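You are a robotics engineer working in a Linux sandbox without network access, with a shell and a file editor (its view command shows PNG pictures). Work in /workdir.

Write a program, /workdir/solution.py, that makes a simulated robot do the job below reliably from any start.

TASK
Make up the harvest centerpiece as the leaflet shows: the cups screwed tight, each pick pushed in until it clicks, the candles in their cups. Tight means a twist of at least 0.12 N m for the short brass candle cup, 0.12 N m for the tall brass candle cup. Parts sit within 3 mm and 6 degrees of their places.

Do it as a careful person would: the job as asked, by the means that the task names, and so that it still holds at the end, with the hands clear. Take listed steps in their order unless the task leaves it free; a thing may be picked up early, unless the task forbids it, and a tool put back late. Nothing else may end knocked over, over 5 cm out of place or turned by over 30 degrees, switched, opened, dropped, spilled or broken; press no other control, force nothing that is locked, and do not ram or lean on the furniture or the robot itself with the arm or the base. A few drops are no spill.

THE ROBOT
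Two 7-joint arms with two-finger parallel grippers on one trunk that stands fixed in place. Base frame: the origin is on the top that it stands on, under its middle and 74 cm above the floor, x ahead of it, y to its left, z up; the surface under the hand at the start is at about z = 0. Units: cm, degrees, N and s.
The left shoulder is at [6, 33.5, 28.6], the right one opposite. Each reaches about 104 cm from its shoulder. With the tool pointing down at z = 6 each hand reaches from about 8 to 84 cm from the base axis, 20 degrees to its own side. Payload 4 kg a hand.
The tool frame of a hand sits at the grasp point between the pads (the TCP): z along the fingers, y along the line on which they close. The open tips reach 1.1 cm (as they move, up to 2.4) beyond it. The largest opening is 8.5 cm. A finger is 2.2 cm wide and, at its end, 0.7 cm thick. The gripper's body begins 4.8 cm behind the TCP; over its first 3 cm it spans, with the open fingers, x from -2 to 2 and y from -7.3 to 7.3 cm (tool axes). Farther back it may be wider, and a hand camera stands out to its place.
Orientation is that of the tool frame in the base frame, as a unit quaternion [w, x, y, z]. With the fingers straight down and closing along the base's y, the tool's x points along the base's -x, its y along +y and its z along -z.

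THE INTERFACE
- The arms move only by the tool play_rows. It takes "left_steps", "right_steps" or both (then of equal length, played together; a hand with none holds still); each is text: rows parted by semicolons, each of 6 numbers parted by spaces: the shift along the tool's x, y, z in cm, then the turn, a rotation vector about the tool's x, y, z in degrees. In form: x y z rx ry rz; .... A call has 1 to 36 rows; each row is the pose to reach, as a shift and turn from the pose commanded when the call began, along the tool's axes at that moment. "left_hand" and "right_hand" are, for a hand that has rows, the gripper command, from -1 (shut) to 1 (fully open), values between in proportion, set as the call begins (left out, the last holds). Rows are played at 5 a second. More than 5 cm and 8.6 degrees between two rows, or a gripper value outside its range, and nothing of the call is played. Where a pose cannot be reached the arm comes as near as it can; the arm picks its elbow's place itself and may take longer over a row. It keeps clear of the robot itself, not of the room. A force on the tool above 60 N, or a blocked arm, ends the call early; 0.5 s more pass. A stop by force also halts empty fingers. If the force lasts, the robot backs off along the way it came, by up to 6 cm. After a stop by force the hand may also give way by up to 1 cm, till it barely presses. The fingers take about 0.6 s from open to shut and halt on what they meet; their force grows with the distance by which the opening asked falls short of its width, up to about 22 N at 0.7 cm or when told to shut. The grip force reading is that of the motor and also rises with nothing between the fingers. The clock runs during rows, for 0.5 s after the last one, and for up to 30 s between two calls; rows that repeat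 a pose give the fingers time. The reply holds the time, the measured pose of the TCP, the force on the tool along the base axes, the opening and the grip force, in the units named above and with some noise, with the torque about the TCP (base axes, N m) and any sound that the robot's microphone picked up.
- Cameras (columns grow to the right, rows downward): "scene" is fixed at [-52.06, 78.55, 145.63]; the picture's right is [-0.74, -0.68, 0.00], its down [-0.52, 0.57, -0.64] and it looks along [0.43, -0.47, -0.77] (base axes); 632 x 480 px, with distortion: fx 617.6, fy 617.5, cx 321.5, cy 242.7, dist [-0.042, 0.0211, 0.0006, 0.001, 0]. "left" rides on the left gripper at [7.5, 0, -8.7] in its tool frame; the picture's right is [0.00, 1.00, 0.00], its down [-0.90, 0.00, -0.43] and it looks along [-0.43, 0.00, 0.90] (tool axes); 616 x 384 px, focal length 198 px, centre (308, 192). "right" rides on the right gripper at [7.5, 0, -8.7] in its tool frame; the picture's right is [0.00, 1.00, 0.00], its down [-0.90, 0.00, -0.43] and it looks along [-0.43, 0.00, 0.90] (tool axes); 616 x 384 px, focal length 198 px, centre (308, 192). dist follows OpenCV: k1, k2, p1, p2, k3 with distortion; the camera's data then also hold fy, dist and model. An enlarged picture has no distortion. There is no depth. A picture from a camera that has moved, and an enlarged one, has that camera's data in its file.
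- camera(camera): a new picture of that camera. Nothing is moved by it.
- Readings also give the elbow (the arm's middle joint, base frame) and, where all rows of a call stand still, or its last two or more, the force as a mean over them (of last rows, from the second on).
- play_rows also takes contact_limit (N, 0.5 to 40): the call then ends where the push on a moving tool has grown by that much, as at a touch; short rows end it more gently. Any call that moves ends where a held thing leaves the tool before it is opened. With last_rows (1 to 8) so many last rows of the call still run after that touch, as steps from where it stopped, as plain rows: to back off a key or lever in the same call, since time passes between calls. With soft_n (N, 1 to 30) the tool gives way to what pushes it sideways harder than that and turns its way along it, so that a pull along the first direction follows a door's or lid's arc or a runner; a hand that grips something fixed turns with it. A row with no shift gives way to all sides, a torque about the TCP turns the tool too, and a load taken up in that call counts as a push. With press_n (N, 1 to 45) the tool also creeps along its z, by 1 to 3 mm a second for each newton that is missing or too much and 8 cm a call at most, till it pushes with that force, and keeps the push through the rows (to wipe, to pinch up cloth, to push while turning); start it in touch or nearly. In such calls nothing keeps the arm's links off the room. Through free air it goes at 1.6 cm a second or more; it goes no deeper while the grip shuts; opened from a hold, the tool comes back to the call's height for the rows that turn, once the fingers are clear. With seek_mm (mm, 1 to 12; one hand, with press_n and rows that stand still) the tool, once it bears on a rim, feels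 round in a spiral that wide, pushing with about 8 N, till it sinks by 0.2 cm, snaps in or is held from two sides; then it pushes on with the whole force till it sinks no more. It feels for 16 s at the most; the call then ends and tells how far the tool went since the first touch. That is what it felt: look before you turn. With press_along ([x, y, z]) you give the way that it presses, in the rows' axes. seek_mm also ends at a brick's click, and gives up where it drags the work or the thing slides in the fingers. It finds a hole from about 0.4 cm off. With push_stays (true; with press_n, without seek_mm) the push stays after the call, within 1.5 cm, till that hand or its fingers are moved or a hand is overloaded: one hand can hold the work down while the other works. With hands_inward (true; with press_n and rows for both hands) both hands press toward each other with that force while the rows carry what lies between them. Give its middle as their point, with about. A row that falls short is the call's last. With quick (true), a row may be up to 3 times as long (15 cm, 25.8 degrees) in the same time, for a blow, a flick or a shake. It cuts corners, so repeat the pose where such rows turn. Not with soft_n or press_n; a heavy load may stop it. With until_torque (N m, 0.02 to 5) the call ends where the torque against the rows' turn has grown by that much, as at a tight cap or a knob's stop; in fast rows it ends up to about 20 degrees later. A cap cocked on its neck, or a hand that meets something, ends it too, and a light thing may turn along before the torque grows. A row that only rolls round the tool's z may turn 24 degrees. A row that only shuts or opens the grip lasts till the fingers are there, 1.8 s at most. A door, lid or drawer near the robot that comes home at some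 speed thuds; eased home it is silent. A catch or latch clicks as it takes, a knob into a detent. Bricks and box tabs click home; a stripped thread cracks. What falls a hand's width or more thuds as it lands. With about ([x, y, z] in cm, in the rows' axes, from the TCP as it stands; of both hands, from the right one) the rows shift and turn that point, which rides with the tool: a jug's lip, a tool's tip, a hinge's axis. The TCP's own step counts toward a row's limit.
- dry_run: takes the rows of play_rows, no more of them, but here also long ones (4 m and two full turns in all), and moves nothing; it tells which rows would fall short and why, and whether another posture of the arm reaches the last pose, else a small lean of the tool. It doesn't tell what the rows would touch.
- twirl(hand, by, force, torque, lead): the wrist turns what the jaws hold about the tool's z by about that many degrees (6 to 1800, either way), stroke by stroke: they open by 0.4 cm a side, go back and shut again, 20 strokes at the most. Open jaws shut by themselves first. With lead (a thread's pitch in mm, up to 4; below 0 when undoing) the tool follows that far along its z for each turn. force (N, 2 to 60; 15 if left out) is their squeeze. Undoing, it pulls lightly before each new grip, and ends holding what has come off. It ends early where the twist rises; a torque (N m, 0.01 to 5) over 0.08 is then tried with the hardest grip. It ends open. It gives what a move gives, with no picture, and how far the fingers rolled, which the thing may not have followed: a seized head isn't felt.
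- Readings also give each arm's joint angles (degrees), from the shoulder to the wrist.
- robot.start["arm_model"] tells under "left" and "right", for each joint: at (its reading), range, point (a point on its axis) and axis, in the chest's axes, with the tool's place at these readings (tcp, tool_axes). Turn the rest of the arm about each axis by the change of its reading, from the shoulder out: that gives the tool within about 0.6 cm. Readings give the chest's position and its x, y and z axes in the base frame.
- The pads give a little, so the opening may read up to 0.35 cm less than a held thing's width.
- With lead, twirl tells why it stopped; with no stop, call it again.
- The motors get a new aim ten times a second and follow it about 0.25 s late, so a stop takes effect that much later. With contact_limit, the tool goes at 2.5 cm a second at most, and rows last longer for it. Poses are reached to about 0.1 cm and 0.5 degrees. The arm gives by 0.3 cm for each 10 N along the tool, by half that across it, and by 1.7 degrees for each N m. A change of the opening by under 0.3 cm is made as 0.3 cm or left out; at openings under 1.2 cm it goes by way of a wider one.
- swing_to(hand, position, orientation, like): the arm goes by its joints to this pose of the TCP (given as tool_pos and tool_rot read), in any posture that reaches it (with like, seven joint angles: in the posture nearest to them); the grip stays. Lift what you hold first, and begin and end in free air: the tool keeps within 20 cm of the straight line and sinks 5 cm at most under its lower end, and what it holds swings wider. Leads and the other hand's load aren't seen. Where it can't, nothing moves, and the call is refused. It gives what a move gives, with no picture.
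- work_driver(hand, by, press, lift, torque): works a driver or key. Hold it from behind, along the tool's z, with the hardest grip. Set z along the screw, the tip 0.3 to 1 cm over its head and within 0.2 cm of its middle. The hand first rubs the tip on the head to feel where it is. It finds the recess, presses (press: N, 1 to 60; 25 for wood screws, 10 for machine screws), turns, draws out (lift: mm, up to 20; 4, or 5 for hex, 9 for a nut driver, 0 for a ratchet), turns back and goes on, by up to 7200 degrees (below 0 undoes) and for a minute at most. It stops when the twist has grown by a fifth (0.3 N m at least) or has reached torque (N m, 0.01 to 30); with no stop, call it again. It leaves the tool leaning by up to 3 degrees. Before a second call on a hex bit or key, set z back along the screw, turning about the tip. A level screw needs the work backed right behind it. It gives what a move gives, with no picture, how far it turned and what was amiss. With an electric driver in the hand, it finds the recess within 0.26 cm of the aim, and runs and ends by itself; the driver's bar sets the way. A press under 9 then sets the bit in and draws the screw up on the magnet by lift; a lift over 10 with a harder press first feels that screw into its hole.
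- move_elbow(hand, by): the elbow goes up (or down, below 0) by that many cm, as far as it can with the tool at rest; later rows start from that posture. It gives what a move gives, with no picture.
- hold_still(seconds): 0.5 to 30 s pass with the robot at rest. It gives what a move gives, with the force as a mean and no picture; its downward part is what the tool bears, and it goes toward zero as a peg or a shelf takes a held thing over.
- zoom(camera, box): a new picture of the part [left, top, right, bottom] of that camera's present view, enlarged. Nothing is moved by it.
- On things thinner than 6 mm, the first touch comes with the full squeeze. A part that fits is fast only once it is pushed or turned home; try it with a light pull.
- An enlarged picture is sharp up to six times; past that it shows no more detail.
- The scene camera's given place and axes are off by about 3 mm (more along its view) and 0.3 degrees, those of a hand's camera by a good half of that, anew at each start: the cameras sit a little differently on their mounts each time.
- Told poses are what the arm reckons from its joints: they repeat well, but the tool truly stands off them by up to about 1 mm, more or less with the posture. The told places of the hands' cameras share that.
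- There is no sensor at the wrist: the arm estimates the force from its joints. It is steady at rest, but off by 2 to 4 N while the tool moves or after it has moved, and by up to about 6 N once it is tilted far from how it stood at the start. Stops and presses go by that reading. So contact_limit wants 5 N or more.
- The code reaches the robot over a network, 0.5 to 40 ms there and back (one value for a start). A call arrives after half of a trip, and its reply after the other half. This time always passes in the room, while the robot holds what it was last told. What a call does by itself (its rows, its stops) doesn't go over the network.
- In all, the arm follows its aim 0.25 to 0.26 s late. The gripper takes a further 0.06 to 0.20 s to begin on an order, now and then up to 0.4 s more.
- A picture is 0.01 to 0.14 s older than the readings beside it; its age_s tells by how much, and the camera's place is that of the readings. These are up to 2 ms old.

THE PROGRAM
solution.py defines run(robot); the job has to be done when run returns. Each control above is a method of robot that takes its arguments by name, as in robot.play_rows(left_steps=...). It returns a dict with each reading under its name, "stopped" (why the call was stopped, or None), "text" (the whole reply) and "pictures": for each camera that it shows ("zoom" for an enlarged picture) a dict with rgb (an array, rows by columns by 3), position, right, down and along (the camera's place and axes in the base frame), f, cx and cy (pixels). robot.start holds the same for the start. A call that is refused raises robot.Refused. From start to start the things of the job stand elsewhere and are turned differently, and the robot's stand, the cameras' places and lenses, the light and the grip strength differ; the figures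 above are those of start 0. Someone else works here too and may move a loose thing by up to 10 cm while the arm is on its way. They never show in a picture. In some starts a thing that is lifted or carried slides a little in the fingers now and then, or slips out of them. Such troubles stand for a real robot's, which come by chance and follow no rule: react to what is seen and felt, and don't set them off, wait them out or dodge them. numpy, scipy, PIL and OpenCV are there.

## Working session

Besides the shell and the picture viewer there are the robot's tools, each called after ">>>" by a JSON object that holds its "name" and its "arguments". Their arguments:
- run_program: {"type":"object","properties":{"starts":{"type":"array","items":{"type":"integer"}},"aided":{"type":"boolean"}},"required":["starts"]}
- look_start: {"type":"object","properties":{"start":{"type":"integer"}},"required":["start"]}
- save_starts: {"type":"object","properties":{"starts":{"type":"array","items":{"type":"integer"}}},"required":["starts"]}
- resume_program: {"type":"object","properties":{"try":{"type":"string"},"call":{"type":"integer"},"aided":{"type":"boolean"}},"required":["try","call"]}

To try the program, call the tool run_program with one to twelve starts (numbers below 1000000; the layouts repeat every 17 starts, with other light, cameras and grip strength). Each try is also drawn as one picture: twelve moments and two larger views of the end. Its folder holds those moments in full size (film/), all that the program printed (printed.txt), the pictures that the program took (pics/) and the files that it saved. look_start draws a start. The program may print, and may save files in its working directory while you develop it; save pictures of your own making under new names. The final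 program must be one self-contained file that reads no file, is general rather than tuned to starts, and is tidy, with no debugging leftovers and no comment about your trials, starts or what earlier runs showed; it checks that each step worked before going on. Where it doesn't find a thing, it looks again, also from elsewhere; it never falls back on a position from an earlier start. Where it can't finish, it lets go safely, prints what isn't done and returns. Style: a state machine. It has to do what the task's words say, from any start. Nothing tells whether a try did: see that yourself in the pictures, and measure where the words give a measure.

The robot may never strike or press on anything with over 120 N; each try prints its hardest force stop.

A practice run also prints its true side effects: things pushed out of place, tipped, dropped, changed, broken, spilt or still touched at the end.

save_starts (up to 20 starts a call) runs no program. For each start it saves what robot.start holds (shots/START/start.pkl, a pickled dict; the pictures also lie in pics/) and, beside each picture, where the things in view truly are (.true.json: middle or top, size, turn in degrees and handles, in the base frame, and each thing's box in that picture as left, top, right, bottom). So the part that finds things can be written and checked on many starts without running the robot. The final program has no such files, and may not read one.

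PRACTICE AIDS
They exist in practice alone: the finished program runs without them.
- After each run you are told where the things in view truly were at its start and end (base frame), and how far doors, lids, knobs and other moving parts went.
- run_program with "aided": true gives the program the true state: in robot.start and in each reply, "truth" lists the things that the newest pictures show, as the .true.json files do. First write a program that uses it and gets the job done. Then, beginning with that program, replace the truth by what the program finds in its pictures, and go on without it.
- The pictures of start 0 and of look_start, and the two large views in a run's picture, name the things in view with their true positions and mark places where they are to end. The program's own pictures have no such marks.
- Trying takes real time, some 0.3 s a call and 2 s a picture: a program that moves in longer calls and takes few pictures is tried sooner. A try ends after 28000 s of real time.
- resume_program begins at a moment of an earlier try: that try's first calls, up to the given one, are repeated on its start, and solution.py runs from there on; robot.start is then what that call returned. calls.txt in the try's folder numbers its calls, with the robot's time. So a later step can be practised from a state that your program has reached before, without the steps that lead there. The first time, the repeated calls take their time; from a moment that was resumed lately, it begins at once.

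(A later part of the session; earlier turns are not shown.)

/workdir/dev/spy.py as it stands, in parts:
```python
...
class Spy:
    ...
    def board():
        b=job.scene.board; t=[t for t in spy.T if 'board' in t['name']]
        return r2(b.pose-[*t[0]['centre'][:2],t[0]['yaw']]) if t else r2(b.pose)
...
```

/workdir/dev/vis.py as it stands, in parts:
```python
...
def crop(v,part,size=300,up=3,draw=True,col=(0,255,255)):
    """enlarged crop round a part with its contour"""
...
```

>>> {"name": "run_program", "arguments": {"starts": [83,84,85,86,87,88,89,90,91,92]}}

```text
start 83: the program ran to its end; ended at 1146 s after 441 calls; force stops 0; side effects: none; picture: runs/032_start83/film.png
truly, at the start (base frame, cm): centerpiece board middle [22.8, 18.6, 1.9], turned -90.0 degrees; cream taper candle middle [27.8, -10.8, 7.4], turned -100.0 degrees; red taper candle middle [26.8, -16.3, 7.4], turned -100.0 degrees; cream taper candle middle [28.8, -5.3, 7.4], turned -100.0 degrees; short brass candle cup middle [20.2, -7.6, 2.1], turned -93.0 degrees; tall brass candle cup middle [6.9, -8.2, 3.3], turned -115.0 degrees; short brass candle cup middle [14.0, -15.1, 2.1], turned -110.0 degrees; orange velvet pumpkin pick middle [30.3, 49.0, 4.3], turned -76.0 degrees; pink peony pick middle [22.0, 53.9, 4.0], turned -76.0 degrees; yellow velvet pumpkin pick middle [28.6, 55.6, 4.3], turned -76.0 degrees; purple peony pick middle [23.7, 47.4, 4.0], turned -76.0 degrees; green leaf pick middle [35.2, 57.3, 5.2], turned -76.0 degrees; green leaf pick middle [36.9, 50.7, 5.2], turned -76.0 degrees; taper holder middle [27.8, -10.8, 1.3], turned -100.0 degrees; pick holder middle [29.4, 52.3, 1.4], turned -76.0 degrees; centerpiece leaflet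 middle [52.9, 26.2, 13.3], turned -91.0 degrees
truly, at the end (base frame, cm): centerpiece board middle [22.8, 18.6, 1.9], turned -90.0 degrees; cream taper candle middle [25.0, 30.7, 12.4], turned -150.0 degrees; red taper candle middle [25.0, 18.6, 14.8], turned -70.0 degrees; cream taper candle middle [25.1, 6.6, 12.4], turned -90.0 degrees; short brass candle cup middle [25.0, 30.6, 5.1], turned 45.0 degrees; tall brass candle cup middle [25.0, 18.6, 6.3], turned -41.0 degrees; short brass candle cup middle [25.1, 6.6, 5.1], turned -46.0 degrees; orange velvet pumpkin pick middle [20.0, 32.6, 4.5], turned -106.0 degrees; pink peony pick middle [20.0, 23.3, 4.2], turned -106.0 degrees; yellow velvet pumpkin pick middle [20.1, 13.9, 4.5], turned -147.0 degrees; purple peony pick middle [20.1, 4.6, 4.2], turned 83.0 degrees; green leaf pick middle [25.6, 12.6, 5.4], turned 145.0 degrees; green leaf pick middle [25.5, 24.6, 5.4], turned -166.0 degrees
the centerpiece is done

start 84: the program ran to its end; ended at 1178 s after 454 calls; force stops 0; side effects: none; picture: runs/032_start84/film.png
truly, at the start (base frame, cm): centerpiece board middle [24.4, 19.8, 1.9], turned -72.0 degrees; cream taper candle middle [34.1, -10.4, 7.4], turned -98.0 degrees; red taper candle middle [33.3, -16.0, 7.4], turned -98.0 degrees; cream taper candle middle [34.8, -4.9, 7.4], turned -98.0 degrees; short brass candle cup middle [9.0, -4.0, 2.1], turned -68.0 degrees; tall brass candle cup middle [22.0, -9.2, 3.3], turned -63.0 degrees; short brass candle cup middle [24.7, -15.5, 2.1], turned -112.0 degrees; orange velvet pumpkin pick middle [32.1, 46.7, 4.3], turned -82.0 degrees; pink peony pick middle [24.4, 52.5, 4.0], turned -82.0 degrees; yellow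 velvet pumpkin pick middle [31.1, 53.5, 4.3], turned -82.0 degrees; purple peony pick middle [25.4, 45.8, 4.0], turned -82.0 degrees; green leaf pick middle [37.8, 54.5, 5.2], turned -82.0 degrees; green leaf pick middle [38.8, 47.7, 5.2], turned -82.0 degrees; centerpiece leaflet middle [52.8, 12.4, 13.3], turned -83.0 degrees; pick holder middle [31.6, 50.1, 1.4], turned -82.0 degrees; taper holder middle [34.1, -10.4, 1.3], turned -98.0 degrees
truly, at the end (base frame, cm): centerpiece board middle [24.6, 19.7, 1.9], turned -72.0 degrees; cream taper candle middle [22.9, 31.8, 12.4], turned 103.0 degrees; red taper candle middle [26.6, 20.4, 14.8], turned -70.0 degrees; cream taper candle middle [30.3, 9.0, 12.4], turned -88.0 degrees; short brass candle cup middle [23.0, 31.8, 5.1], turned -66.0 degrees; tall brass candle cup middle [26.6, 20.4, 6.3], turned -50.0 degrees; short brass candle cup middle [30.3, 9.0, 5.1], turned -80.0 degrees; orange velvet pumpkin pick middle [17.6, 32.2, 4.5], turned 38.0 degrees; pink peony pick middle [20.5, 23.3, 4.2], turned -161.0 degrees; yellow velvet pumpkin pick middle [23.3, 14.4, 4.5], turned -122.0 degrees; purple peony pick middle [26.2, 5.5, 4.2], turned 90.0 degrees; green leaf pick middle [29.0, 14.8, 5.4], turned 158.0 degrees; green leaf pick middle [25.3, 26.3, 5.4], turned -127.0 degrees
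the short cup is not seen where it was
the centerpiece is done

start 85: the program ran to its end; ended at 1103 s after 411 calls; force stops 0; side effects: none; picture: runs/032_start85/film.png
truly, at the start (base frame, cm): centerpiece board middle [22.5, -1.6, 1.9], turned -79.0 degrees; cream taper candle middle [30.7, -30.2, 7.4], turned -97.0 degrees; red taper candle middle [30.0, -35.8, 7.4], turned -97.0 degrees; cream taper candle middle [31.5, -24.7, 7.4], turned -97.0 degrees; short brass candle cup middle [2.0, -21.3, 2.1], turned -67.0 degrees; tall brass candle cup middle [22.0, -31.8, 3.3], turned -92.0 degrees; short brass candle cup middle [17.1, -25.1, 2.1], turned -107.0 degrees; orange velvet pumpkin pick middle [30.1, 28.7, 4.3], turned -82.0 degrees; pink peony pick middle [22.5, 34.4, 4.0], turned -82.0 degrees; yellow velvet pumpkin pick middle [29.2, 35.4, 4.3], turned -82.0 degrees; purple peony pick middle [23.4, 27.7, 4.0], turned -82.0 degrees; green leaf pick middle [35.9, 36.4, 5.2], turned -82.0 degrees; green leaf pick middle [36.9, 29.6, 5.2], turned -82.0 degrees; centerpiece leaflet middle [48.9, -4.8, 13.3], turned -84.0 degrees; pick holder middle [29.7, 32.0, 1.4], turned -82.0 degrees; taper holder middle [30.7, -30.2, 1.3], turned -97.0 degrees
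truly, at the end (base frame, cm): centerpiece board middle [22.5, -1.5, 1.9], turned -79.0 degrees; cream taper candle middle [22.3, 10.7, 12.4], turned -167.0 degrees; red taper candle middle [24.7, -1.1, 14.8], turned -27.0 degrees; cream taper candle middle [27.0, -12.9, 12.4], turned -97.0 degrees; short brass candle cup middle [22.4, 10.7, 5.1], turned 74.0 degrees; tall brass candle cup middle [24.6, -1.1, 6.3], turned -72.0 degrees; short brass candle cup middle [26.9, -12.9, 5.1], turned -99.0 degrees; orange velvet pumpkin pick middle [17.1, 11.7, 4.5], turned -51.0 degrees; pink peony pick middle [18.8, 2.6, 4.2], turned -55.0 degrees; yellow velvet pumpkin pick middle [20.6, -6.7, 4.5], turned 121.0 degrees; purple peony pick middle [22.4, -15.8, 4.2], turned 8.0 degrees; green leaf pick middle [24.0, 4.9, 5.4], turned -165.0 degrees; green leaf pick middle [26.3, -6.9, 5.4], turned -132.0 degrees
the centerpiece is done

start 86: the program ran to its end; ended at 1183 s after 458 calls; force stops 0; side effects: none; picture: runs/032_start86/film.png
truly, at the start (base frame, cm): centerpiece board middle [23.7, 19.1, 1.9], turned -105.0 degrees; cream taper candle middle [25.5, -10.4, 7.4], turned -116.0 degrees; red taper candle middle [23.0, -15.4, 7.4], turned -116.0 degrees; cream taper candle middle [28.0, -5.4, 7.4], turned -116.0 degrees; short brass candle cup middle [5.1, 8.1, 2.1], turned -56.0 degrees; tall brass candle cup middle [1.5, -16.3, 3.3], turned -115.0 degrees; short brass candle cup middle [9.4, -5.9, 2.1], turned -85.0 degrees; orange velvet pumpkin pick middle [25.5, 48.1, 4.3], turned -88.0 degrees; pink peony pick middle [18.5, 54.7, 4.0], turned -88.0 degrees; yellow velvet pumpkin pick middle [25.3, 54.9, 4.3],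 turned -88.0 degrees; purple peony pick middle [18.7, 47.9, 4.0], turned -88.0 degrees; green leaf pick middle [32.1, 55.1, 5.2], turned -88.0 degrees; green leaf pick middle [32.3, 48.3, 5.2], turned -88.0 degrees; centerpiece leaflet middle [50.0, 13.9, 13.3], turned -77.0 degrees; pick holder middle [25.4, 51.5, 1.4], turned -88.0 degrees; taper holder middle [25.5, -10.4, 1.3], turned -116.0 degrees
truly, at the end (base frame, cm): centerpiece board middle [23.8, 19.0, 1.9], turned -105.0 degrees; cream taper candle middle [29.1, 30.0, 12.4], turned -37.0 degrees; red taper candle middle [25.9, 18.4, 14.8], turned -77.0 degrees; cream taper candle middle [22.7, 6.8, 12.4], turned -107.0 degrees; short brass candle cup middle [29.1, 30.0, 5.1], turned -64.0 degrees; tall brass candle cup middle [25.9, 18.4, 6.3], turned -43.0 degrees; short brass candle cup middle [22.7, 6.8, 5.1], turned -33.0 degrees; orange velvet pumpkin pick middle [24.8, 33.2, 4.5], turned -159.0 degrees; pink peony pick middle [22.3, 24.3, 4.2], turned -178.0 degrees; yellow velvet pumpkin pick middle [19.8, 15.2, 4.5], turned -118.0 degrees; purple peony pick middle [17.4, 6.3, 4.2], turned -18.0 degrees; green leaf pick middle [24.8, 12.5, 5.4], turned 141.0 degrees; green leaf pick middle [28.0, 24.1, 5.4], turned -169.0 degrees
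the centerpiece is done

start 87: the program ran to its end; ended at 1101 s after 419 calls; force stops 0; side effects: none; picture: runs/032_start87/film.png
truly, at the start (base frame, cm): centerpiece board middle [21.3, 20.1, 1.9], turned -94.0 degrees; cream taper candle middle [23.5, -10.1, 7.4], turned -97.0 degrees; red taper candle middle [22.8, -15.7, 7.4], turned -97.0 degrees; cream taper candle middle [24.2, -4.6, 7.4], turned -97.0 degrees; short brass candle cup middle [15.2, -1.1, 2.1], turned -82.0 degrees; tall brass candle cup middle [6.4, -12.2, 3.3], turned -116.0 degrees; short brass candle cup middle [15.9, -13.3, 2.1], turned -117.0 degrees; orange velvet pumpkin pick middle [19.3, 48.9, 4.3], turned -114.0 degrees; pink peony pick middle [15.9, 57.9, 4.0], turned -114.0 degrees; yellow velvet pumpkin pick middle [22.1, 55.1, 4.3], turned -114.0 degrees; purple peony pick middle [13.1, 51.7, 4.0], turned -114.0 degrees; green leaf pick middle [28.3, 52.2, 5.2], turned -114.0 degrees; green leaf pick middle [25.5, 46.1, 5.2], turned -114.0 degrees; centerpiece leaflet middle [47.5, 10.5, 13.3], turned -103.0 degrees; pick holder middle [20.7, 52.0, 1.4], turned -114.0 degrees; taper holder middle [23.5, -10.1, 1.3], turned -97.0 degrees
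truly, at the end (base frame, cm): centerpiece board middle [21.3, 20.1, 1.9], turned -94.0 degrees; cream taper candle middle [24.3, 31.9, 12.4], turned -162.0 degrees; red taper candle middle [23.5, 19.9, 14.8], turned -57.0 degrees; cream taper candle middle [22.8, 7.9, 12.4], turned -91.0 degrees; short brass candle cup middle [24.3, 31.9, 5.1], turned -80.0 degrees; tall brass candle cup middle [23.5, 19.9, 6.3], turned -48.0 degrees; short brass candle cup middle [22.8, 7.9, 5.1], turned -61.0 degrees; orange velvet pumpkin pick middle [19.4, 34.2, 4.5], turned -74.0 degrees; pink peony pick middle [18.8, 24.9, 4.2], turned 146.0 degrees; yellow velvet pumpkin pick middle [18.2, 15.5, 4.5], turned -134.0 degrees; purple peony pick middle [17.7, 6.3, 4.2], turned 176.0 degrees; green leaf pick middle [23.6, 13.9, 5.4], turned 146.0 degrees; green leaf pick middle [24.4, 25.9, 5.4], turned -105.0 degrees
the centerpiece is done

start 88: the program ran to its end; ended at 1106 s after 418 calls; force stops 0; side effects: none; picture: runs/032_start88/film.png
truly, at the start (base frame, cm): centerpiece board middle [15.6, 9.3, 1.9], turned -96.0 degrees; cream taper candle middle [27.2, -21.9, 7.4], turned -85.0 degrees; red taper candle middle [27.7, -27.5, 7.4], turned -85.0 degrees; cream taper candle middle [26.7, -16.3, 7.4], turned -85.0 degrees; short brass candle cup middle [4.7, -13.9, 2.1], turned -86.0 degrees; tall brass candle cup middle [7.5, -20.5, 3.3], turned -61.0 degrees; short brass candle cup middle [12.9, -22.1, 2.1], turned -70.0 degrees; orange velvet pumpkin pick middle [22.1, 40.7, 4.3], turned -128.0 degrees; pink peony pick middle [20.9, 50.2, 4.0], turned -128.0 degrees; yellow velvet pumpkin pick middle [26.2, 46.1, 4.3],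 turned -128.0 degrees; purple peony pick middle [16.7, 44.9, 4.0], turned -128.0 degrees; green leaf pick middle [31.6, 41.9, 5.2], turned -128.0 degrees; green leaf pick middle [27.5, 36.5, 5.2], turned -128.0 degrees; centerpiece leaflet middle [47.0, 2.2, 13.3], turned -78.0 degrees; pick holder middle [24.2, 43.4, 1.4], turned -128.0 degrees; taper holder middle [27.2, -21.9, 1.3], turned -85.0 degrees
truly, at the end (base frame, cm): centerpiece board middle [15.8, 9.4, 1.9], turned -95.0 degrees; cream taper candle middle [19.0, 21.2, 12.4], turned -125.0 degrees; red taper candle middle [18.0, 9.3, 14.8], turned -75.0 degrees; cream taper candle middle [16.8, -2.7, 12.4], turned -95.0 degrees; short brass candle cup middle [16.9, -2.7, 5.1], turned -15.0 degrees; tall brass candle cup middle [18.0, 9.2, 6.3], turned -99.0 degrees; short brass candle cup middle [19.1, 21.2, 5.1], turned -48.0 degrees; orange velvet pumpkin pick middle [14.3, 23.6, 4.5], turned -88.0 degrees; pink peony pick middle [13.4, 14.4, 4.2], turned 122.0 degrees; yellow velvet pumpkin pick middle [12.6, 5.0, 4.5], turned -127.0 degrees; purple peony pick middle [11.7, -4.2, 4.2], turned 172.0 degrees; green leaf pick middle [17.9, 3.2, 5.4], turned 141.0 degrees; green leaf pick middle [19.0, 15.2, 5.4], turned 2.0 degrees
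the centerpiece is done

start 89: the program ran to its end; ended at 1177 s after 457 calls; force stops 0; side effects: none; picture: runs/032_start89/film.png
truly, at the start (base frame, cm): centerpiece board middle [23.0, 19.6, 1.9], turned -79.0 degrees; cream taper candle middle [23.9, -15.1, 7.4], turned -65.0 degrees; red taper candle middle [26.3, -20.1, 7.4], turned -65.0 degrees; cream taper candle middle [21.5, -10.0, 7.4], turned -65.0 degrees; short brass candle cup middle [10.0, -2.1, 2.1], turned -103.0 degrees; tall brass candle cup middle [8.4, -18.3, 3.3], turned -95.0 degrees; short brass candle cup middle [4.6, -11.2, 2.1], turned -81.0 degrees; orange velvet pumpkin pick middle [24.9, 45.8, 4.3], turned -98.0 degrees; pink peony pick middle [19.1, 53.5, 4.0], turned -98.0 degrees; yellow velvet pumpkin pick middle [25.9, 52.6, 4.3], turned -98.0 degrees; purple peony pick middle [18.2, 46.8, 4.0], turned -98.0 degrees; green leaf pick middle [32.6, 51.6, 5.2], turned -98.0 degrees; green leaf pick middle [31.6, 44.9, 5.2], turned -98.0 degrees; centerpiece leaflet middle [51.3, 9.9, 13.3], turned -79.0 degrees; pick holder middle [25.4, 49.2, 1.4], turned -98.0 degrees; taper holder middle [23.9, -15.1, 1.3], turned -65.0 degrees
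truly, at the end (base frame, cm): centerpiece board middle [23.0, 19.7, 1.9], turned -79.0 degrees; cream taper candle middle [22.9, 32.0, 12.4], turned -165.0 degrees; red taper candle middle [25.2, 20.2, 14.8], turned -25.0 degrees; cream taper candle middle [27.5, 8.4, 12.4], turned -45.0 degrees; short brass candle cup middle [22.9, 31.9, 5.1], turned -51.0 degrees; tall brass candle cup middle [25.2, 20.2, 6.3], turned -35.0 degrees; short brass candle cup middle [27.5, 8.4, 5.1], turned -39.0 degrees; orange velvet pumpkin pick middle [17.6, 32.9, 4.5], turned -39.0 degrees; pink peony pick middle [19.4, 23.8, 4.2], turned -178.0 degrees; yellow velvet pumpkin pick middle [21.2, 14.6, 4.5], turned -98.0 degrees; purple peony pick middle [22.9, 5.5, 4.2], turned 2.0 degrees; green leaf pick middle [26.8, 14.4, 5.4], turned 162.0 degrees; green leaf pick middle [24.5, 26.1, 5.4], turned -159.0 degrees
the centerpiece is done

start 90: the program ran to its end; ended at 1170 s after 454 calls; force stops 0; side effects: none; picture: runs/032_start90/film.png
truly, at the start (base frame, cm): centerpiece board middle [18.6, 23.2, 1.9], turned -93.0 degrees; cream taper candle middle [27.2, -14.5, 7.4], turned -88.0 degrees; red taper candle middle [27.4, -20.1, 7.4], turned -88.0 degrees; cream taper candle middle [27.1, -8.9, 7.4], turned -88.0 degrees; short brass candle cup middle [14.0, -0.2, 2.1], turned -75.0 degrees; tall brass candle cup middle [20.4, -22.4, 3.3], turned -91.0 degrees; orange velvet pumpkin pick middle [27.7, 49.0, 4.3], turned -94.0 degrees; pink peony pick middle [21.4, 56.2, 4.0], turned -94.0 degrees; yellow velvet pumpkin pick middle [28.2, 55.8, 4.3], turned -94.0 degrees; purple peony pick middle [21.0, 49.5, 4.0], turned -94.0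 degrees; green leaf pick middle [35.0, 55.3, 5.2], turned -94.0 degrees; green leaf pick middle [34.5, 48.5, 5.2], turned -94.0 degrees; centerpiece leaflet middle [53.4, 17.2, 13.3], turned -90.0 degrees; pick holder middle [28.0, 52.4, 1.4], turned -94.0 degrees; taper holder middle [27.2, -14.5, 1.3], turned -88.0 degrees
truly, at the end (base frame, cm): centerpiece board middle [18.7, 23.1, 1.9], turned -93.0 degrees; cream taper candle middle [21.4, 35.1, 12.4], turned 162.0 degrees; red taper candle middle [20.8, 23.0, 14.8], turned -118.0 degrees; cream taper candle middle [20.3, 11.0, 12.4], turned -79.0 degrees; short brass candle cup middle [20.3, 11.0, 5.1], turned -63.0 degrees; tall brass candle cup middle [20.9, 23.0, 6.3], turned -49.0 degrees; short brass candle cup middle [21.4, 35.0, 5.1], turned -61.0 degrees; orange velvet pumpkin pick middle [16.5, 37.2, 4.5], turned -50.0 degrees; pink peony pick middle [16.1, 27.9, 4.2], turned 150.0 degrees; yellow velvet pumpkin pick middle [15.7, 18.5, 4.5], turned -101.0 degrees; purple peony pick middle [15.2, 9.3, 4.2], turned -173.0 degrees; green leaf pick middle [21.1, 17.0, 5.4], turned 146.0 degrees; green leaf pick middle [21.6, 29.0, 5.4], turned -161.0 degrees
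the centerpiece is done

start 91: the program ran to its end; ended at 1170 s after 457 calls; force stops 0; side effects: none; picture: runs/032_start91/film.png
truly, at the start (base frame, cm): centerpiece board middle [20.1, 19.1, 1.9], turned -88.0 degrees; cream taper candle middle [27.3, -9.3, 7.4], turned -63.0 degrees; red taper candle middle [29.8, -14.3, 7.4], turned -63.0 degrees; cream taper candle middle [24.8, -4.2, 7.4], turned -63.0 degrees; short brass candle cup middle [10.1, 4.2, 2.1], turned -113.0 degrees; tall brass candle cup middle [5.2, -6.4, 3.3], turned -84.0 degrees; short brass candle cup middle [16.8, -12.1, 2.1], turned -58.0 degrees; orange velvet pumpkin pick middle [21.4, 47.0, 4.3], turned -126.0 degrees; pink peony pick middle [19.9, 56.5, 4.0], turned -126.0 degrees; yellow velvet pumpkin pick middle [25.4, 52.5, 4.3], turned -126.0 degrees; green leaf pick middle [30.9, 48.5, 5.2], turned -126.0 degrees; green leaf pick middle [26.9, 43.0, 5.2], turned -126.0 degrees; centerpiece leaflet middle [50.8, 11.5, 13.3], turned -96.0 degrees; taper holder middle [27.3, -9.3, 1.3], turned -63.0 degrees; pick holder middle [23.4, 49.8, 1.4], turned -126.0 degrees
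truly, at the end (base frame, cm): centerpiece board middle [20.0, 19.1, 1.9], turned -88.0 degrees; cream taper candle middle [21.9, 31.2, 12.4], turned -94.0 degrees; red taper candle middle [22.2, 19.2, 14.8], turned -43.0 degrees; cream taper candle middle [22.5, 7.2, 12.4], turned -53.0 degrees; short brass candle cup middle [21.9, 31.2, 5.1], turned -111.0 degrees; tall brass candle cup middle [22.2, 19.2, 6.3], turned -15.0 degrees; short brass candle cup middle [22.6, 7.2, 5.1], turned 3.0 degrees; orange velvet pumpkin pick middle [16.8, 33.0, 4.5], turned -66.0 degrees; pink peony pick middle [17.1, 23.7, 4.2], turned 157.0 degrees; yellow velvet pumpkin pick middle [17.4, 14.3, 4.5], turned 133.0 degrees; purple peony pick middle [17.6, 5.1, 4.2], turned 174.0 degrees; green leaf pick middle [22.9, 13.2, 5.4], turned 144.0 degrees; green leaf pick middle [22.6, 25.2, 5.4], turned -125.0 degrees
the centerpiece is done

start 92: the program ran to its end; ended at 1128 s after 434 calls; force stops 0; side effects: none; picture: runs/032_start92/film.png
truly, at the start (base frame, cm): centerpiece board middle [22.6, 22.2, 1.9], turned -96.0 degrees; cream taper candle middle [20.3, -11.0, 7.4], turned -93.0 degrees; red taper candle middle [20.0, -16.5, 7.4], turned -93.0 degrees; cream taper candle middle [20.6, -5.4, 7.4], turned -93.0 degrees; short brass candle cup middle [11.4, 5.8, 2.1], turned -108.0 degrees; tall brass candle cup middle [7.2, -19.6, 3.3], turned -80.0 degrees; short brass candle cup middle [7.4, -11.1, 2.1], turned -121.0 degrees; orange velvet pumpkin pick middle [27.5, 48.3, 4.3], turned -77.0 degrees; pink peony pick middle [19.3, 53.5, 4.0], turned -77.0 degrees; yellow velvet pumpkin pick middle [26.0, 54.9, 4.3], turned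 -77.0 degrees; purple peony pick middle [20.8, 46.8, 4.0], turned -77.0 degrees; green leaf pick middle [32.6, 56.4, 5.2], turned -77.0 degrees; green leaf pick middle [34.1, 49.8, 5.2], turned -77.0 degrees; pick holder middle [26.7, 51.6, 1.4], turned -77.0 degrees; centerpiece leaflet middle [49.5, 19.1, 13.3], turned -105.0 degrees; taper holder middle [20.3, -11.0, 1.3], turned -93.0 degrees
truly, at the end (base frame, cm): centerpiece board middle [22.7, 22.2, 1.9], turned -97.0 degrees; cream taper candle middle [26.3, 33.8, 12.4], turned -13.0 degrees; red taper candle middle [24.9, 21.9, 14.8], turned -43.0 degrees; cream taper candle middle [23.6, 9.9, 12.4], turned -73.0 degrees; short brass candle cup middle [23.6, 10.0, 5.1], turned -117.0 degrees; tall brass candle cup middle [24.9, 21.9, 6.3], turned 43.0 degrees; short brass candle cup middle [26.3, 33.8, 5.1], turned -50.0 degrees; orange velvet pumpkin pick middle [21.6, 36.4, 4.5], turned -57.0 degrees; pink peony pick middle [20.5, 27.2, 4.2], turned -168.0 degrees; yellow velvet pumpkin pick middle [19.4, 17.8, 4.5], turned -117.0 degrees; purple peony pick middle [18.4, 8.6, 4.2], turned 3.0 degrees; green leaf pick middle [24.7, 15.9, 5.4], turned 153.0 degrees; green leaf pick middle [26.1, 27.8, 5.4], turned -147.0 degrees
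the centerpiece is done
```

```bash
cd /workdir && diff solution.py /tmp/final_032.py && echo same; ls runs/032_start84; ls runs/032_start84/film; for s in 83 84 85 86 87 88 89 90 91 92; do echo "== $s"; cat runs/032_start$s/printed.txt | tail -5; done; head -30 runs/032_start84/calls.txt | cut -c1-200
```

```text
same
calls.txt
film
film.png
pics
printed.txt
solution.py
00_0s.png
01_27s.png
02_80s.png
03_106s.png
04_141s.png
05_254s.png
06_341s.png
07_461s.png
08_648s.png
09_800s.png
10_986s.png
11_1178s.png
== 83
the centerpiece is done
== 84
the short cup is not seen where it was
the centerpiece is done
== 85
the centerpiece is done
== 86
the centerpiece is done
== 87
the centerpiece is done
== 88
the centerpiece is done
== 89
the centerpiece is done
== 90
the centerpiece is done
== 91
the centerpiece is done
== 92
the centerpiece is done
1 1.2 s play_rows
2 2.3 s play_rows
3 5.3 s swing_to
4 15.4 s swing_to
5 15.5 s camera
6 15.5 s zoom
7 21.5 s swing_to
8 21.5 s camera
9 21.5 s zoom
10 24.3 s swing_to
11 24.4 s camera
12 24.4 s zoom
13 27.2 s swing_to
14 29.0 s swing_to
15 39.4 s swing_to
16 39.5 s camera
17 39.5 s zoom
18 42.2 s swing_to
19 42.3 s camera
20 42.3 s zoom
21 44.1 s swing_to
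22 46.8 s swing_to
23 46.8 s camera
24 46.9 s zoom
25 72.9 s swing_to
26 72.9 s zoom
27 74.5 s play_rows
28 80.2 s swing_to
29 80.2 s zoom
30 81.7 s play_rows
```

View /workdir/runs/032_start84/film.png

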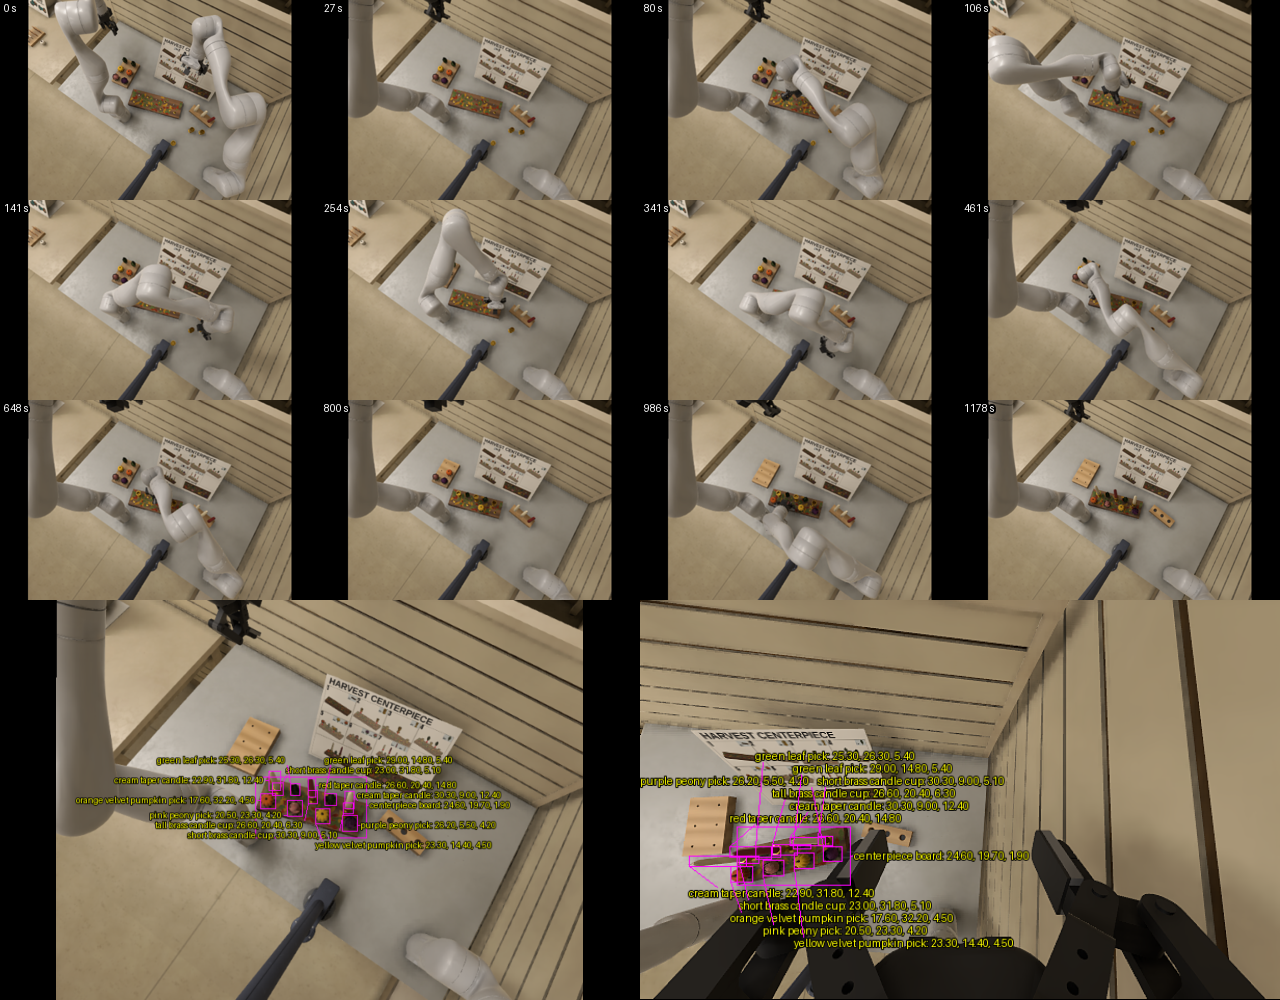

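```bash
cd /workdir && cat > /tmp/chk32.py <<'E'
import numpy as np
# board(x,y,yaw), cream, red, cream, short, tall, short, orange, pink, yellow, purple, leaf, leaf
D={
83:[(22.8,18.6,-90),(25.0,30.7,12.4),(25.0,18.6,14.8),(25.1,6.6,12.4),(25.0,30.6,5.1),(25.0,18.6,6.3),(25.1,6.6,5.1),(20.0,32.6,4.5),(20.0,23.3,4.2),(20.1,13.9,4.5),(20.1,4.6,4.2),(25.6,12.6,5.4),(25.5,24.6,5.4)],
84:[(24.6,19.7,-72),(22.9,31.8,12.4),(26.6,20.4,14.8),(30.3,9.0,12.4),(23.0,31.8,5.1),(26.6,20.4,6.3),(30.3,9.0,5.1),(17.6,32.2,4.5),(20.5,23.3,4.2),(23.3,14.4,4.5),(26.2,5.5,4.2),(29.0,14.8,5.4),(25.3,26.3,5.4)],
85:[(22.5,-1.5,-79),(22.3,10.7,12.4),(24.7,-1.1,14.8),(27.0,-12.9,12.4),(22.4,10.7,5.1),(24.6,-1.1,6.3),(26.9,-12.9,5.1),(17.1,11.7,4.5),(18.8,2.6,4.2),(20.6,-6.7,4.5),(22.4,-15.8,4.2),(24.0,4.9,5.4),(26.3,-6.9,5.4)],
86:[(23.8,19.0,-105),(29.1,30.0,12.4),(25.9,18.4,14.8),(22.7,6.8,12.4),(29.1,30.0,5.1),(25.9,18.4,6.3),(22.7,6.8,5.1),(24.8,33.2,4.5),(22.3,24.3,4.2),(19.8,15.2,4.5),(17.4,6.3,4.2),(24.8,12.5,5.4),(28.0,24.1,5.4)],
87:[(21.3,20.1,-94),(24.3,31.9,12.4),(23.5,19.9,14.8),(22.8,7.9,12.4),(24.3,31.9,5.1),(23.5,19.9,6.3),(22.8,7.9,5.1),(19.4,34.2,4.5),(18.8,24.9,4.2),(18.2,15.5,4.5),(17.7,6.3,4.2),(23.6,13.9,5.4),(24.4,25.9,5.4)],
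88:[(15.8,9.4,-95),(19.0,21.2,12.4),(18.0,9.3,14.8),(16.8,-2.7,12.4),(16.9,-2.7,5.1),(18.0,9.2,6.3),(19.1,21.2,5.1),(14.3,23.6,4.5),(13.4,14.4,4.2),(12.6,5.0,4.5),(11.7,-4.2,4.2),(17.9,3.2,5.4),(19.0,15.2,5.4)],
89:[(23.0,19.7,-79),(22.9,32.0,12.4),(25.2,20.2,14.8),(27.5,8.4,12.4),(22.9,31.9,5.1),(25.2,20.2,6.3),(27.5,8.4,5.1),(17.6,32.9,4.5),(19.4,23.8,4.2),(21.2,14.6,4.5),(22.9,5.5,4.2),(26.8,14.4,5.4),(24.5,26.1,5.4)],
90:[(18.7,23.1,-93),(21.4,35.1,12.4),(20.8,23.0,14.8),(20.3,11.0,12.4),(20.3,11.0,5.1),(20.9,23.0,6.3),(21.4,35.0,5.1),(16.5,37.2,4.5),(16.1,27.9,4.2),(15.7,18.5,4.5),(15.2,9.3,4.2),(21.1,17.0,5.4),(21.6,29.0,5.4)],
91:[(20.0,19.1,-88),(21.9,31.2,12.4),(22.2,19.2,14.8),(22.5,7.2,12.4),(21.9,31.2,5.1),(22.2,19.2,6.3),(22.6,7.2,5.1),(16.8,33.0,4.5),(17.1,23.7,4.2),(17.4,14.3,4.5),(17.6,5.1,4.2),(22.9,13.2,5.4),(22.6,25.2,5.4)],
92:[(22.7,22.2,-97),(26.3,33.8,12.4),(24.9,21.9,14.8),(23.6,9.9,12.4),(23.6,10.0,5.1),(24.9,21.9,6.3),(26.3,33.8,5.1),(21.6,36.4,4.5),(20.5,27.2,4.2),(19.4,17.8,4.5),(18.4,8.6,4.2),(24.7,15.9,5.4),(26.1,27.8,5.4)],
}
P=[([(-12,2.2),(12,2.2)],12.4),([(0,2.2)],14.8),([(-12,2.2),(12,2.2)],12.4),([(-12,2.2),(12,2.2)],5.1),([(0,2.2)],6.3),([(-12,2.2),(12,2.2)],5.1),
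([(-14,-2.8)],4.5),([(-4.7,-2.8)],4.2),([(4.7,-2.8)],4.5),([(14,-2.8)],4.2),([(-6,2.7),(6,2.7)],5.4),([(-6,2.7),(6,2.7)],5.4)]
for s,d in D.items():
    best=None
    for dy in np.linspace(-.5,.5,21):   # yaw is reported in whole degrees
        a=np.radians(d[0][2]+dy);u=np.array([np.cos(a),np.sin(a)]);v=np.array([-u[1],u[0]])
        e=[min(np.hypot(*(np.array(p[:2])-d[0][:2]-a_*u-b_*v)) for a_,b_ in q[0]) for p,q in zip(d[1:],P)]
        if best is None or max(e)<best: best=max(e)
    print(s,'worst xy %.1f mm'%(10*best),'worst z %.1f mm'%(10*max(abs(p[2]-q[1]) for p,q in zip(d[1:],P))))
E
python3 /tmp/chk32.py; for s in 83 84 85 86 87 88 89 90 91 92; do echo -n "$s twirls: "; grep -c twirl runs/032_start$s/calls.txt; done; grep -n "twirl" runs/032_start83/calls.txt | head; grep -n -i "twirl" solution.py; grep -n -E "open\(|pickle|truth|import " solution.py; grep -n -i -E "#.*(start [0-9]|run [0-9]|trial|tried|earlier)" solution.py
python3 - <<'E'
from PIL import Image
import glob
ims=[]
for s in range(83,93):
    f=sorted(glob.glob(f'/workdir/runs/032_start{s}/film/11_*.png'))[0]
    im=Image.open(f).convert('RGB'); w,h=im.size
    ims.append(im.crop((int(w*.25),int(h*.2),int(w*.85),int(h*.75))).resize((380,264)))
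M=Image.new('RGB',(380*4,264*3))
for i,im in enumerate(ims): M.paste(im,(380*(i%4),264*(i//4)))
M.save('/tmp/ends32.png')
E
```

```text
83 worst xy 1.0 mm worst z 0.0 mm
84 worst xy 1.0 mm worst z 0.0 mm
85 worst xy 0.7 mm worst z 0.0 mm
86 worst xy 0.6 mm worst z 0.0 mm
87 worst xy 1.0 mm worst z 0.0 mm
88 worst xy 1.1 mm worst z 0.0 mm
89 worst xy 1.0 mm worst z 0.0 mm
90 worst xy 1.1 mm worst z 0.0 mm
91 worst xy 0.7 mm worst z 0.0 mm
92 worst xy 1.5 mm worst z 0.0 mm
83 twirls: 9
84 twirls: 9
85 twirls: 9
86 twirls: 9
87 twirls: 9
88 twirls: 8
89 twirls: 9
90 twirls: 9
91 twirls: 9
92 twirls: 9
63:63 209.7 s twirl
64:64 245.0 s twirl
65:65 256.4 s twirl
116:116 400.1 s twirl
117:117 437.7 s twirl
118:118 449.4 s twirl
171:171 603.8 s twirl
172:172 639.8 s twirl
173:173 651.7 s twirl
1871:            reply = arm.call("twirl", hand=arm.side, by=1300, force=20, torque=TWIST, lead=PITCH)
1887:            arm.call("twirl", hand=arm.side, by=-1300, force=30, lead=-PITCH)
5:from collections import Counter
6:from contextlib import contextmanager, suppress
7:from dataclasses import dataclass, field
8:from enum import Enum, auto
9:from itertools import product
11:import cv2
12:import numpy as np
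13:from scipy import ndimage
14:from scipy.optimize import least_squares
15:from scipy.spatial.transform import Rotation
```

View /tmp/ends32.png

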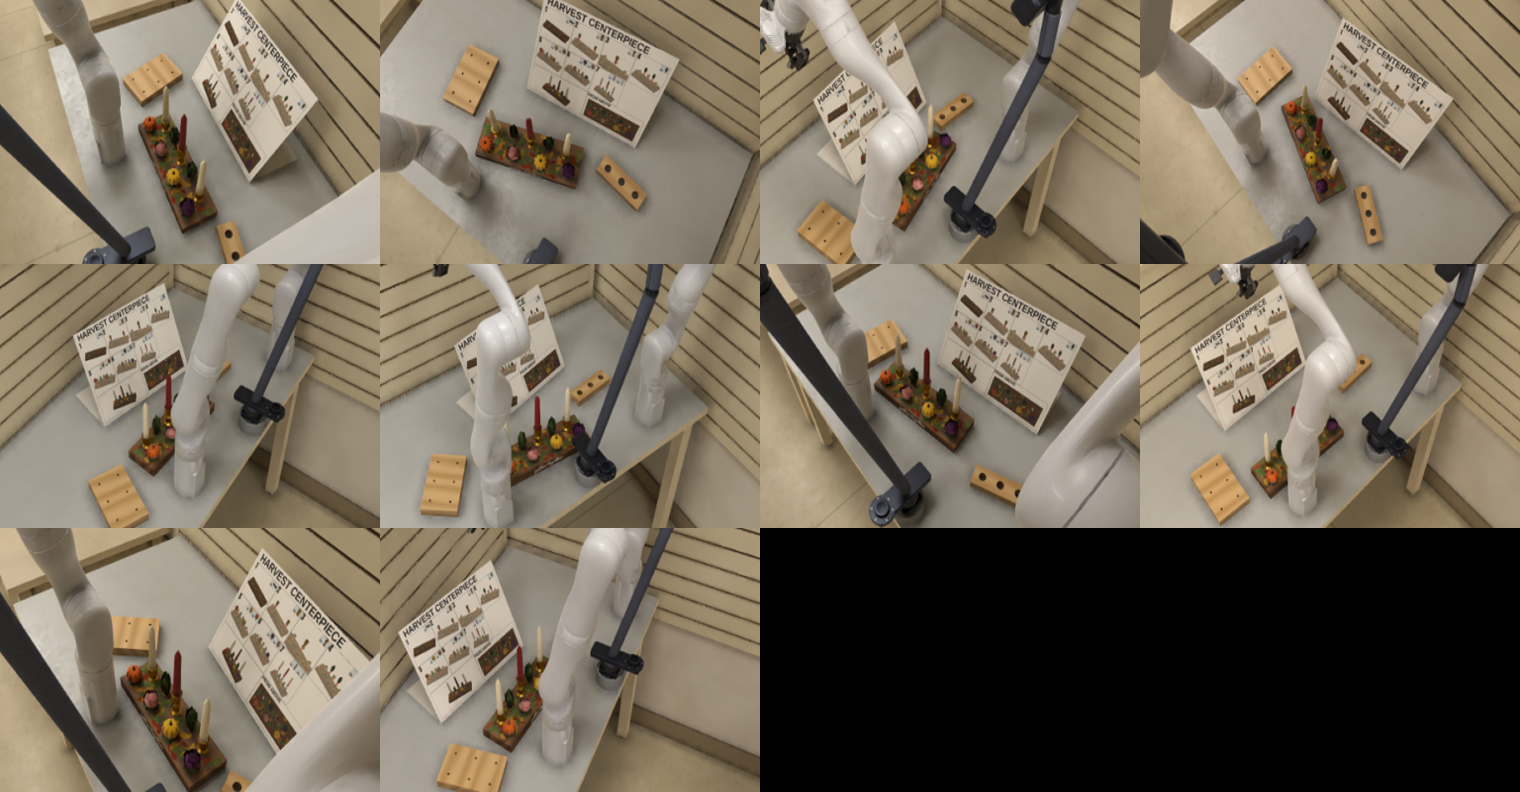

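```bash
cd /workdir && sed -n 1835,1892p solution.py; grep -n "TWIST *=" solution.py; grep -n "not seen where it was" solution.py; python3 - <<'E'
from PIL import Image
import glob
fs=sorted(glob.glob('/workdir/runs/032_start84/film/*.png'))
sel=[fs[i] for i in (1,3,4,5,6,7)]
M=Image.new('RGB',(500*3,380*2))
for i,f in enumerate(sel):
    im=Image.open(f).convert('RGB'); w,h=im.size
    M.paste(im.crop((int(w*.35),int(h*.42),int(w*.85),int(h*.92))).resize((500,380)),(500*(i%3),380*(i//3)))
M.save('/tmp/s84.png'); print(sel)
E
```

```text
        put.place, put.axes = place, axes
        return State.ENTER

    def enter(self):
        """Lower the part through the mouth; where it stops on the rim, tap round for the hole."""
        arm, berth, put, kind = self.arm, self.berth, self.put, self.hold.kind
        aims = put.place + plane(*[np.linspace(-1.2, 1.2, 49)] * 2).reshape(-1, 3)
        # The fingers centre a part along the line on which they close, so it is likelier to be off across it.
        spread = [0.6, 0.2, 0.6] if self.doubtful else [0.25, 0.2, 0.25]
        chance = (1 + (((aims - put.place) @ put.axes / spread) ** 2).sum(axis=1)) ** -1.5
        stops = []
        for _ in range(TAPS):
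            self.tap(aims[np.argmax(chance)])
            if self.entered():
                break
            stops.append(arm.place[2])
            if kind.family == "pick" and stops[-1] < stops[0] - 0.25:
                self.note(f"the {kind.name} keels over in the fingers")
                return State.LET_GO
            if self.sight.sag(arm, self.hold) > 0.7:
                raise Trouble(f"the {kind.name} has slid in the fingers")
            chance *= 1 - 0.95 * np.exp(-(np.linalg.norm((aims - arm.place)[:, :2], axis=1) / CATCH) ** 4)
            arm.move(arm.place + 0.7 * UP)
        else:
            raise Trouble(f"the {kind.name} does not go in")
        off_axis = np.linalg.norm((arm.place - berth.foot)[:2]) > 0.2 or angle_between(arm.axes[:, 2], -UP) > 2
        if berth.threaded and (off_axis or arm.place[2] > self.held.at(kind.grip + 0.8)[2]):
            # The hand has to hold the cup well and on its own axis, so the cup is left on its stud and taken anew.
            self.plan.rest = Berth(berth.foot + berth.play * UP, berth.mouth)
        return self.fastening()

    def screw(self):
        """Turn the cup down its stud till the twist rises, then try the twist once more."""
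        arm, kind, rolled = self.arm, self.hold.kind, 0.0
        self.press(5)
        while rolled < 1.7 * THREAD_ANGLE:
            reply = arm.call("twirl", hand=arm.side, by=1300, force=20, torque=TWIST, lead=PITCH)
            turn = abs(reply["fingers rolled"])
            rolled += turn
            if arm.opening < 1:
                raise Trouble(f"the {kind.name} has come off its stud")
            if turn < 45:
                if rolled < 0.85 * THREAD_ANGLE or "twist" not in (reply["stopped"] or ""):
                    break
                self.release()
                return State.CHECK
        raise Trouble(f"the {kind.name} is not tight after {rolled:.0f} degrees")

    def unscrew(self):
        """Turn a cup that would not come tight off its stud again."""
        arm, kind = self.arm, self.hold.kind
        for _ in range(3):
            arm.call("twirl", hand=arm.side, by=-1300, force=30, lead=-PITCH)
            if self.gripping(kind):
                return State.LIFT
        raise Trouble(f"the {kind.name} does not come off its stud")

    def click(self):
1596:TWIST = 0.22            # N m, safely over the 0.12 that counts as tight
1246:            raise Trouble(f"the {part.kind.name} is not seen where it was")
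1291:            raise Trouble("the board is not seen where it was")
['/workdir/runs/032_start84/film/01_27s.png', '/workdir/runs/032_start84/film/03_106s.png', '/workdir/runs/032_start84/film/04_141s.png', '/workdir/runs/032_start84/film/05_254s.png', '/workdir/runs/032_start84/film/06_341s.png', '/workdir/runs/032_start84/film/07_461s.png']
```

View /tmp/s84.png

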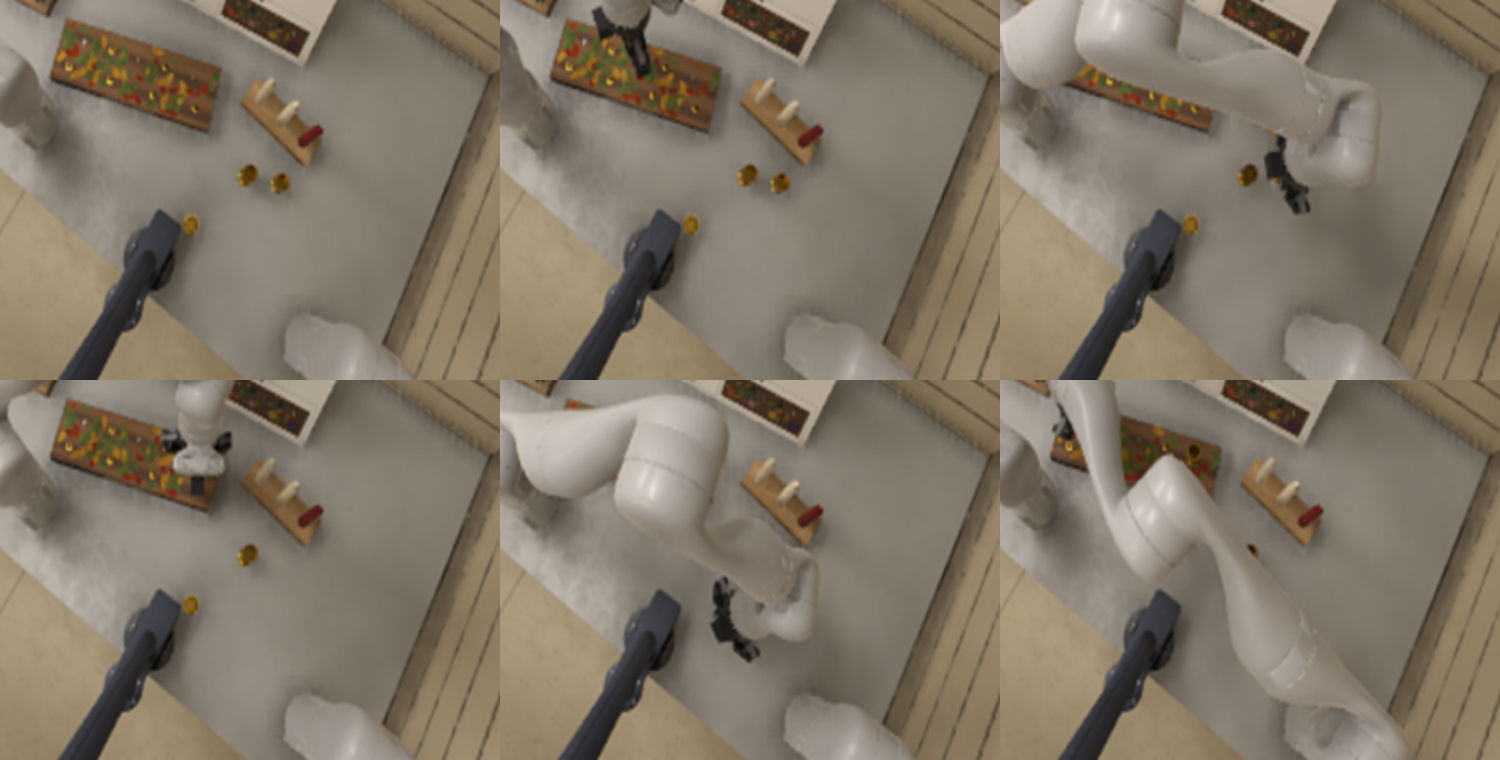

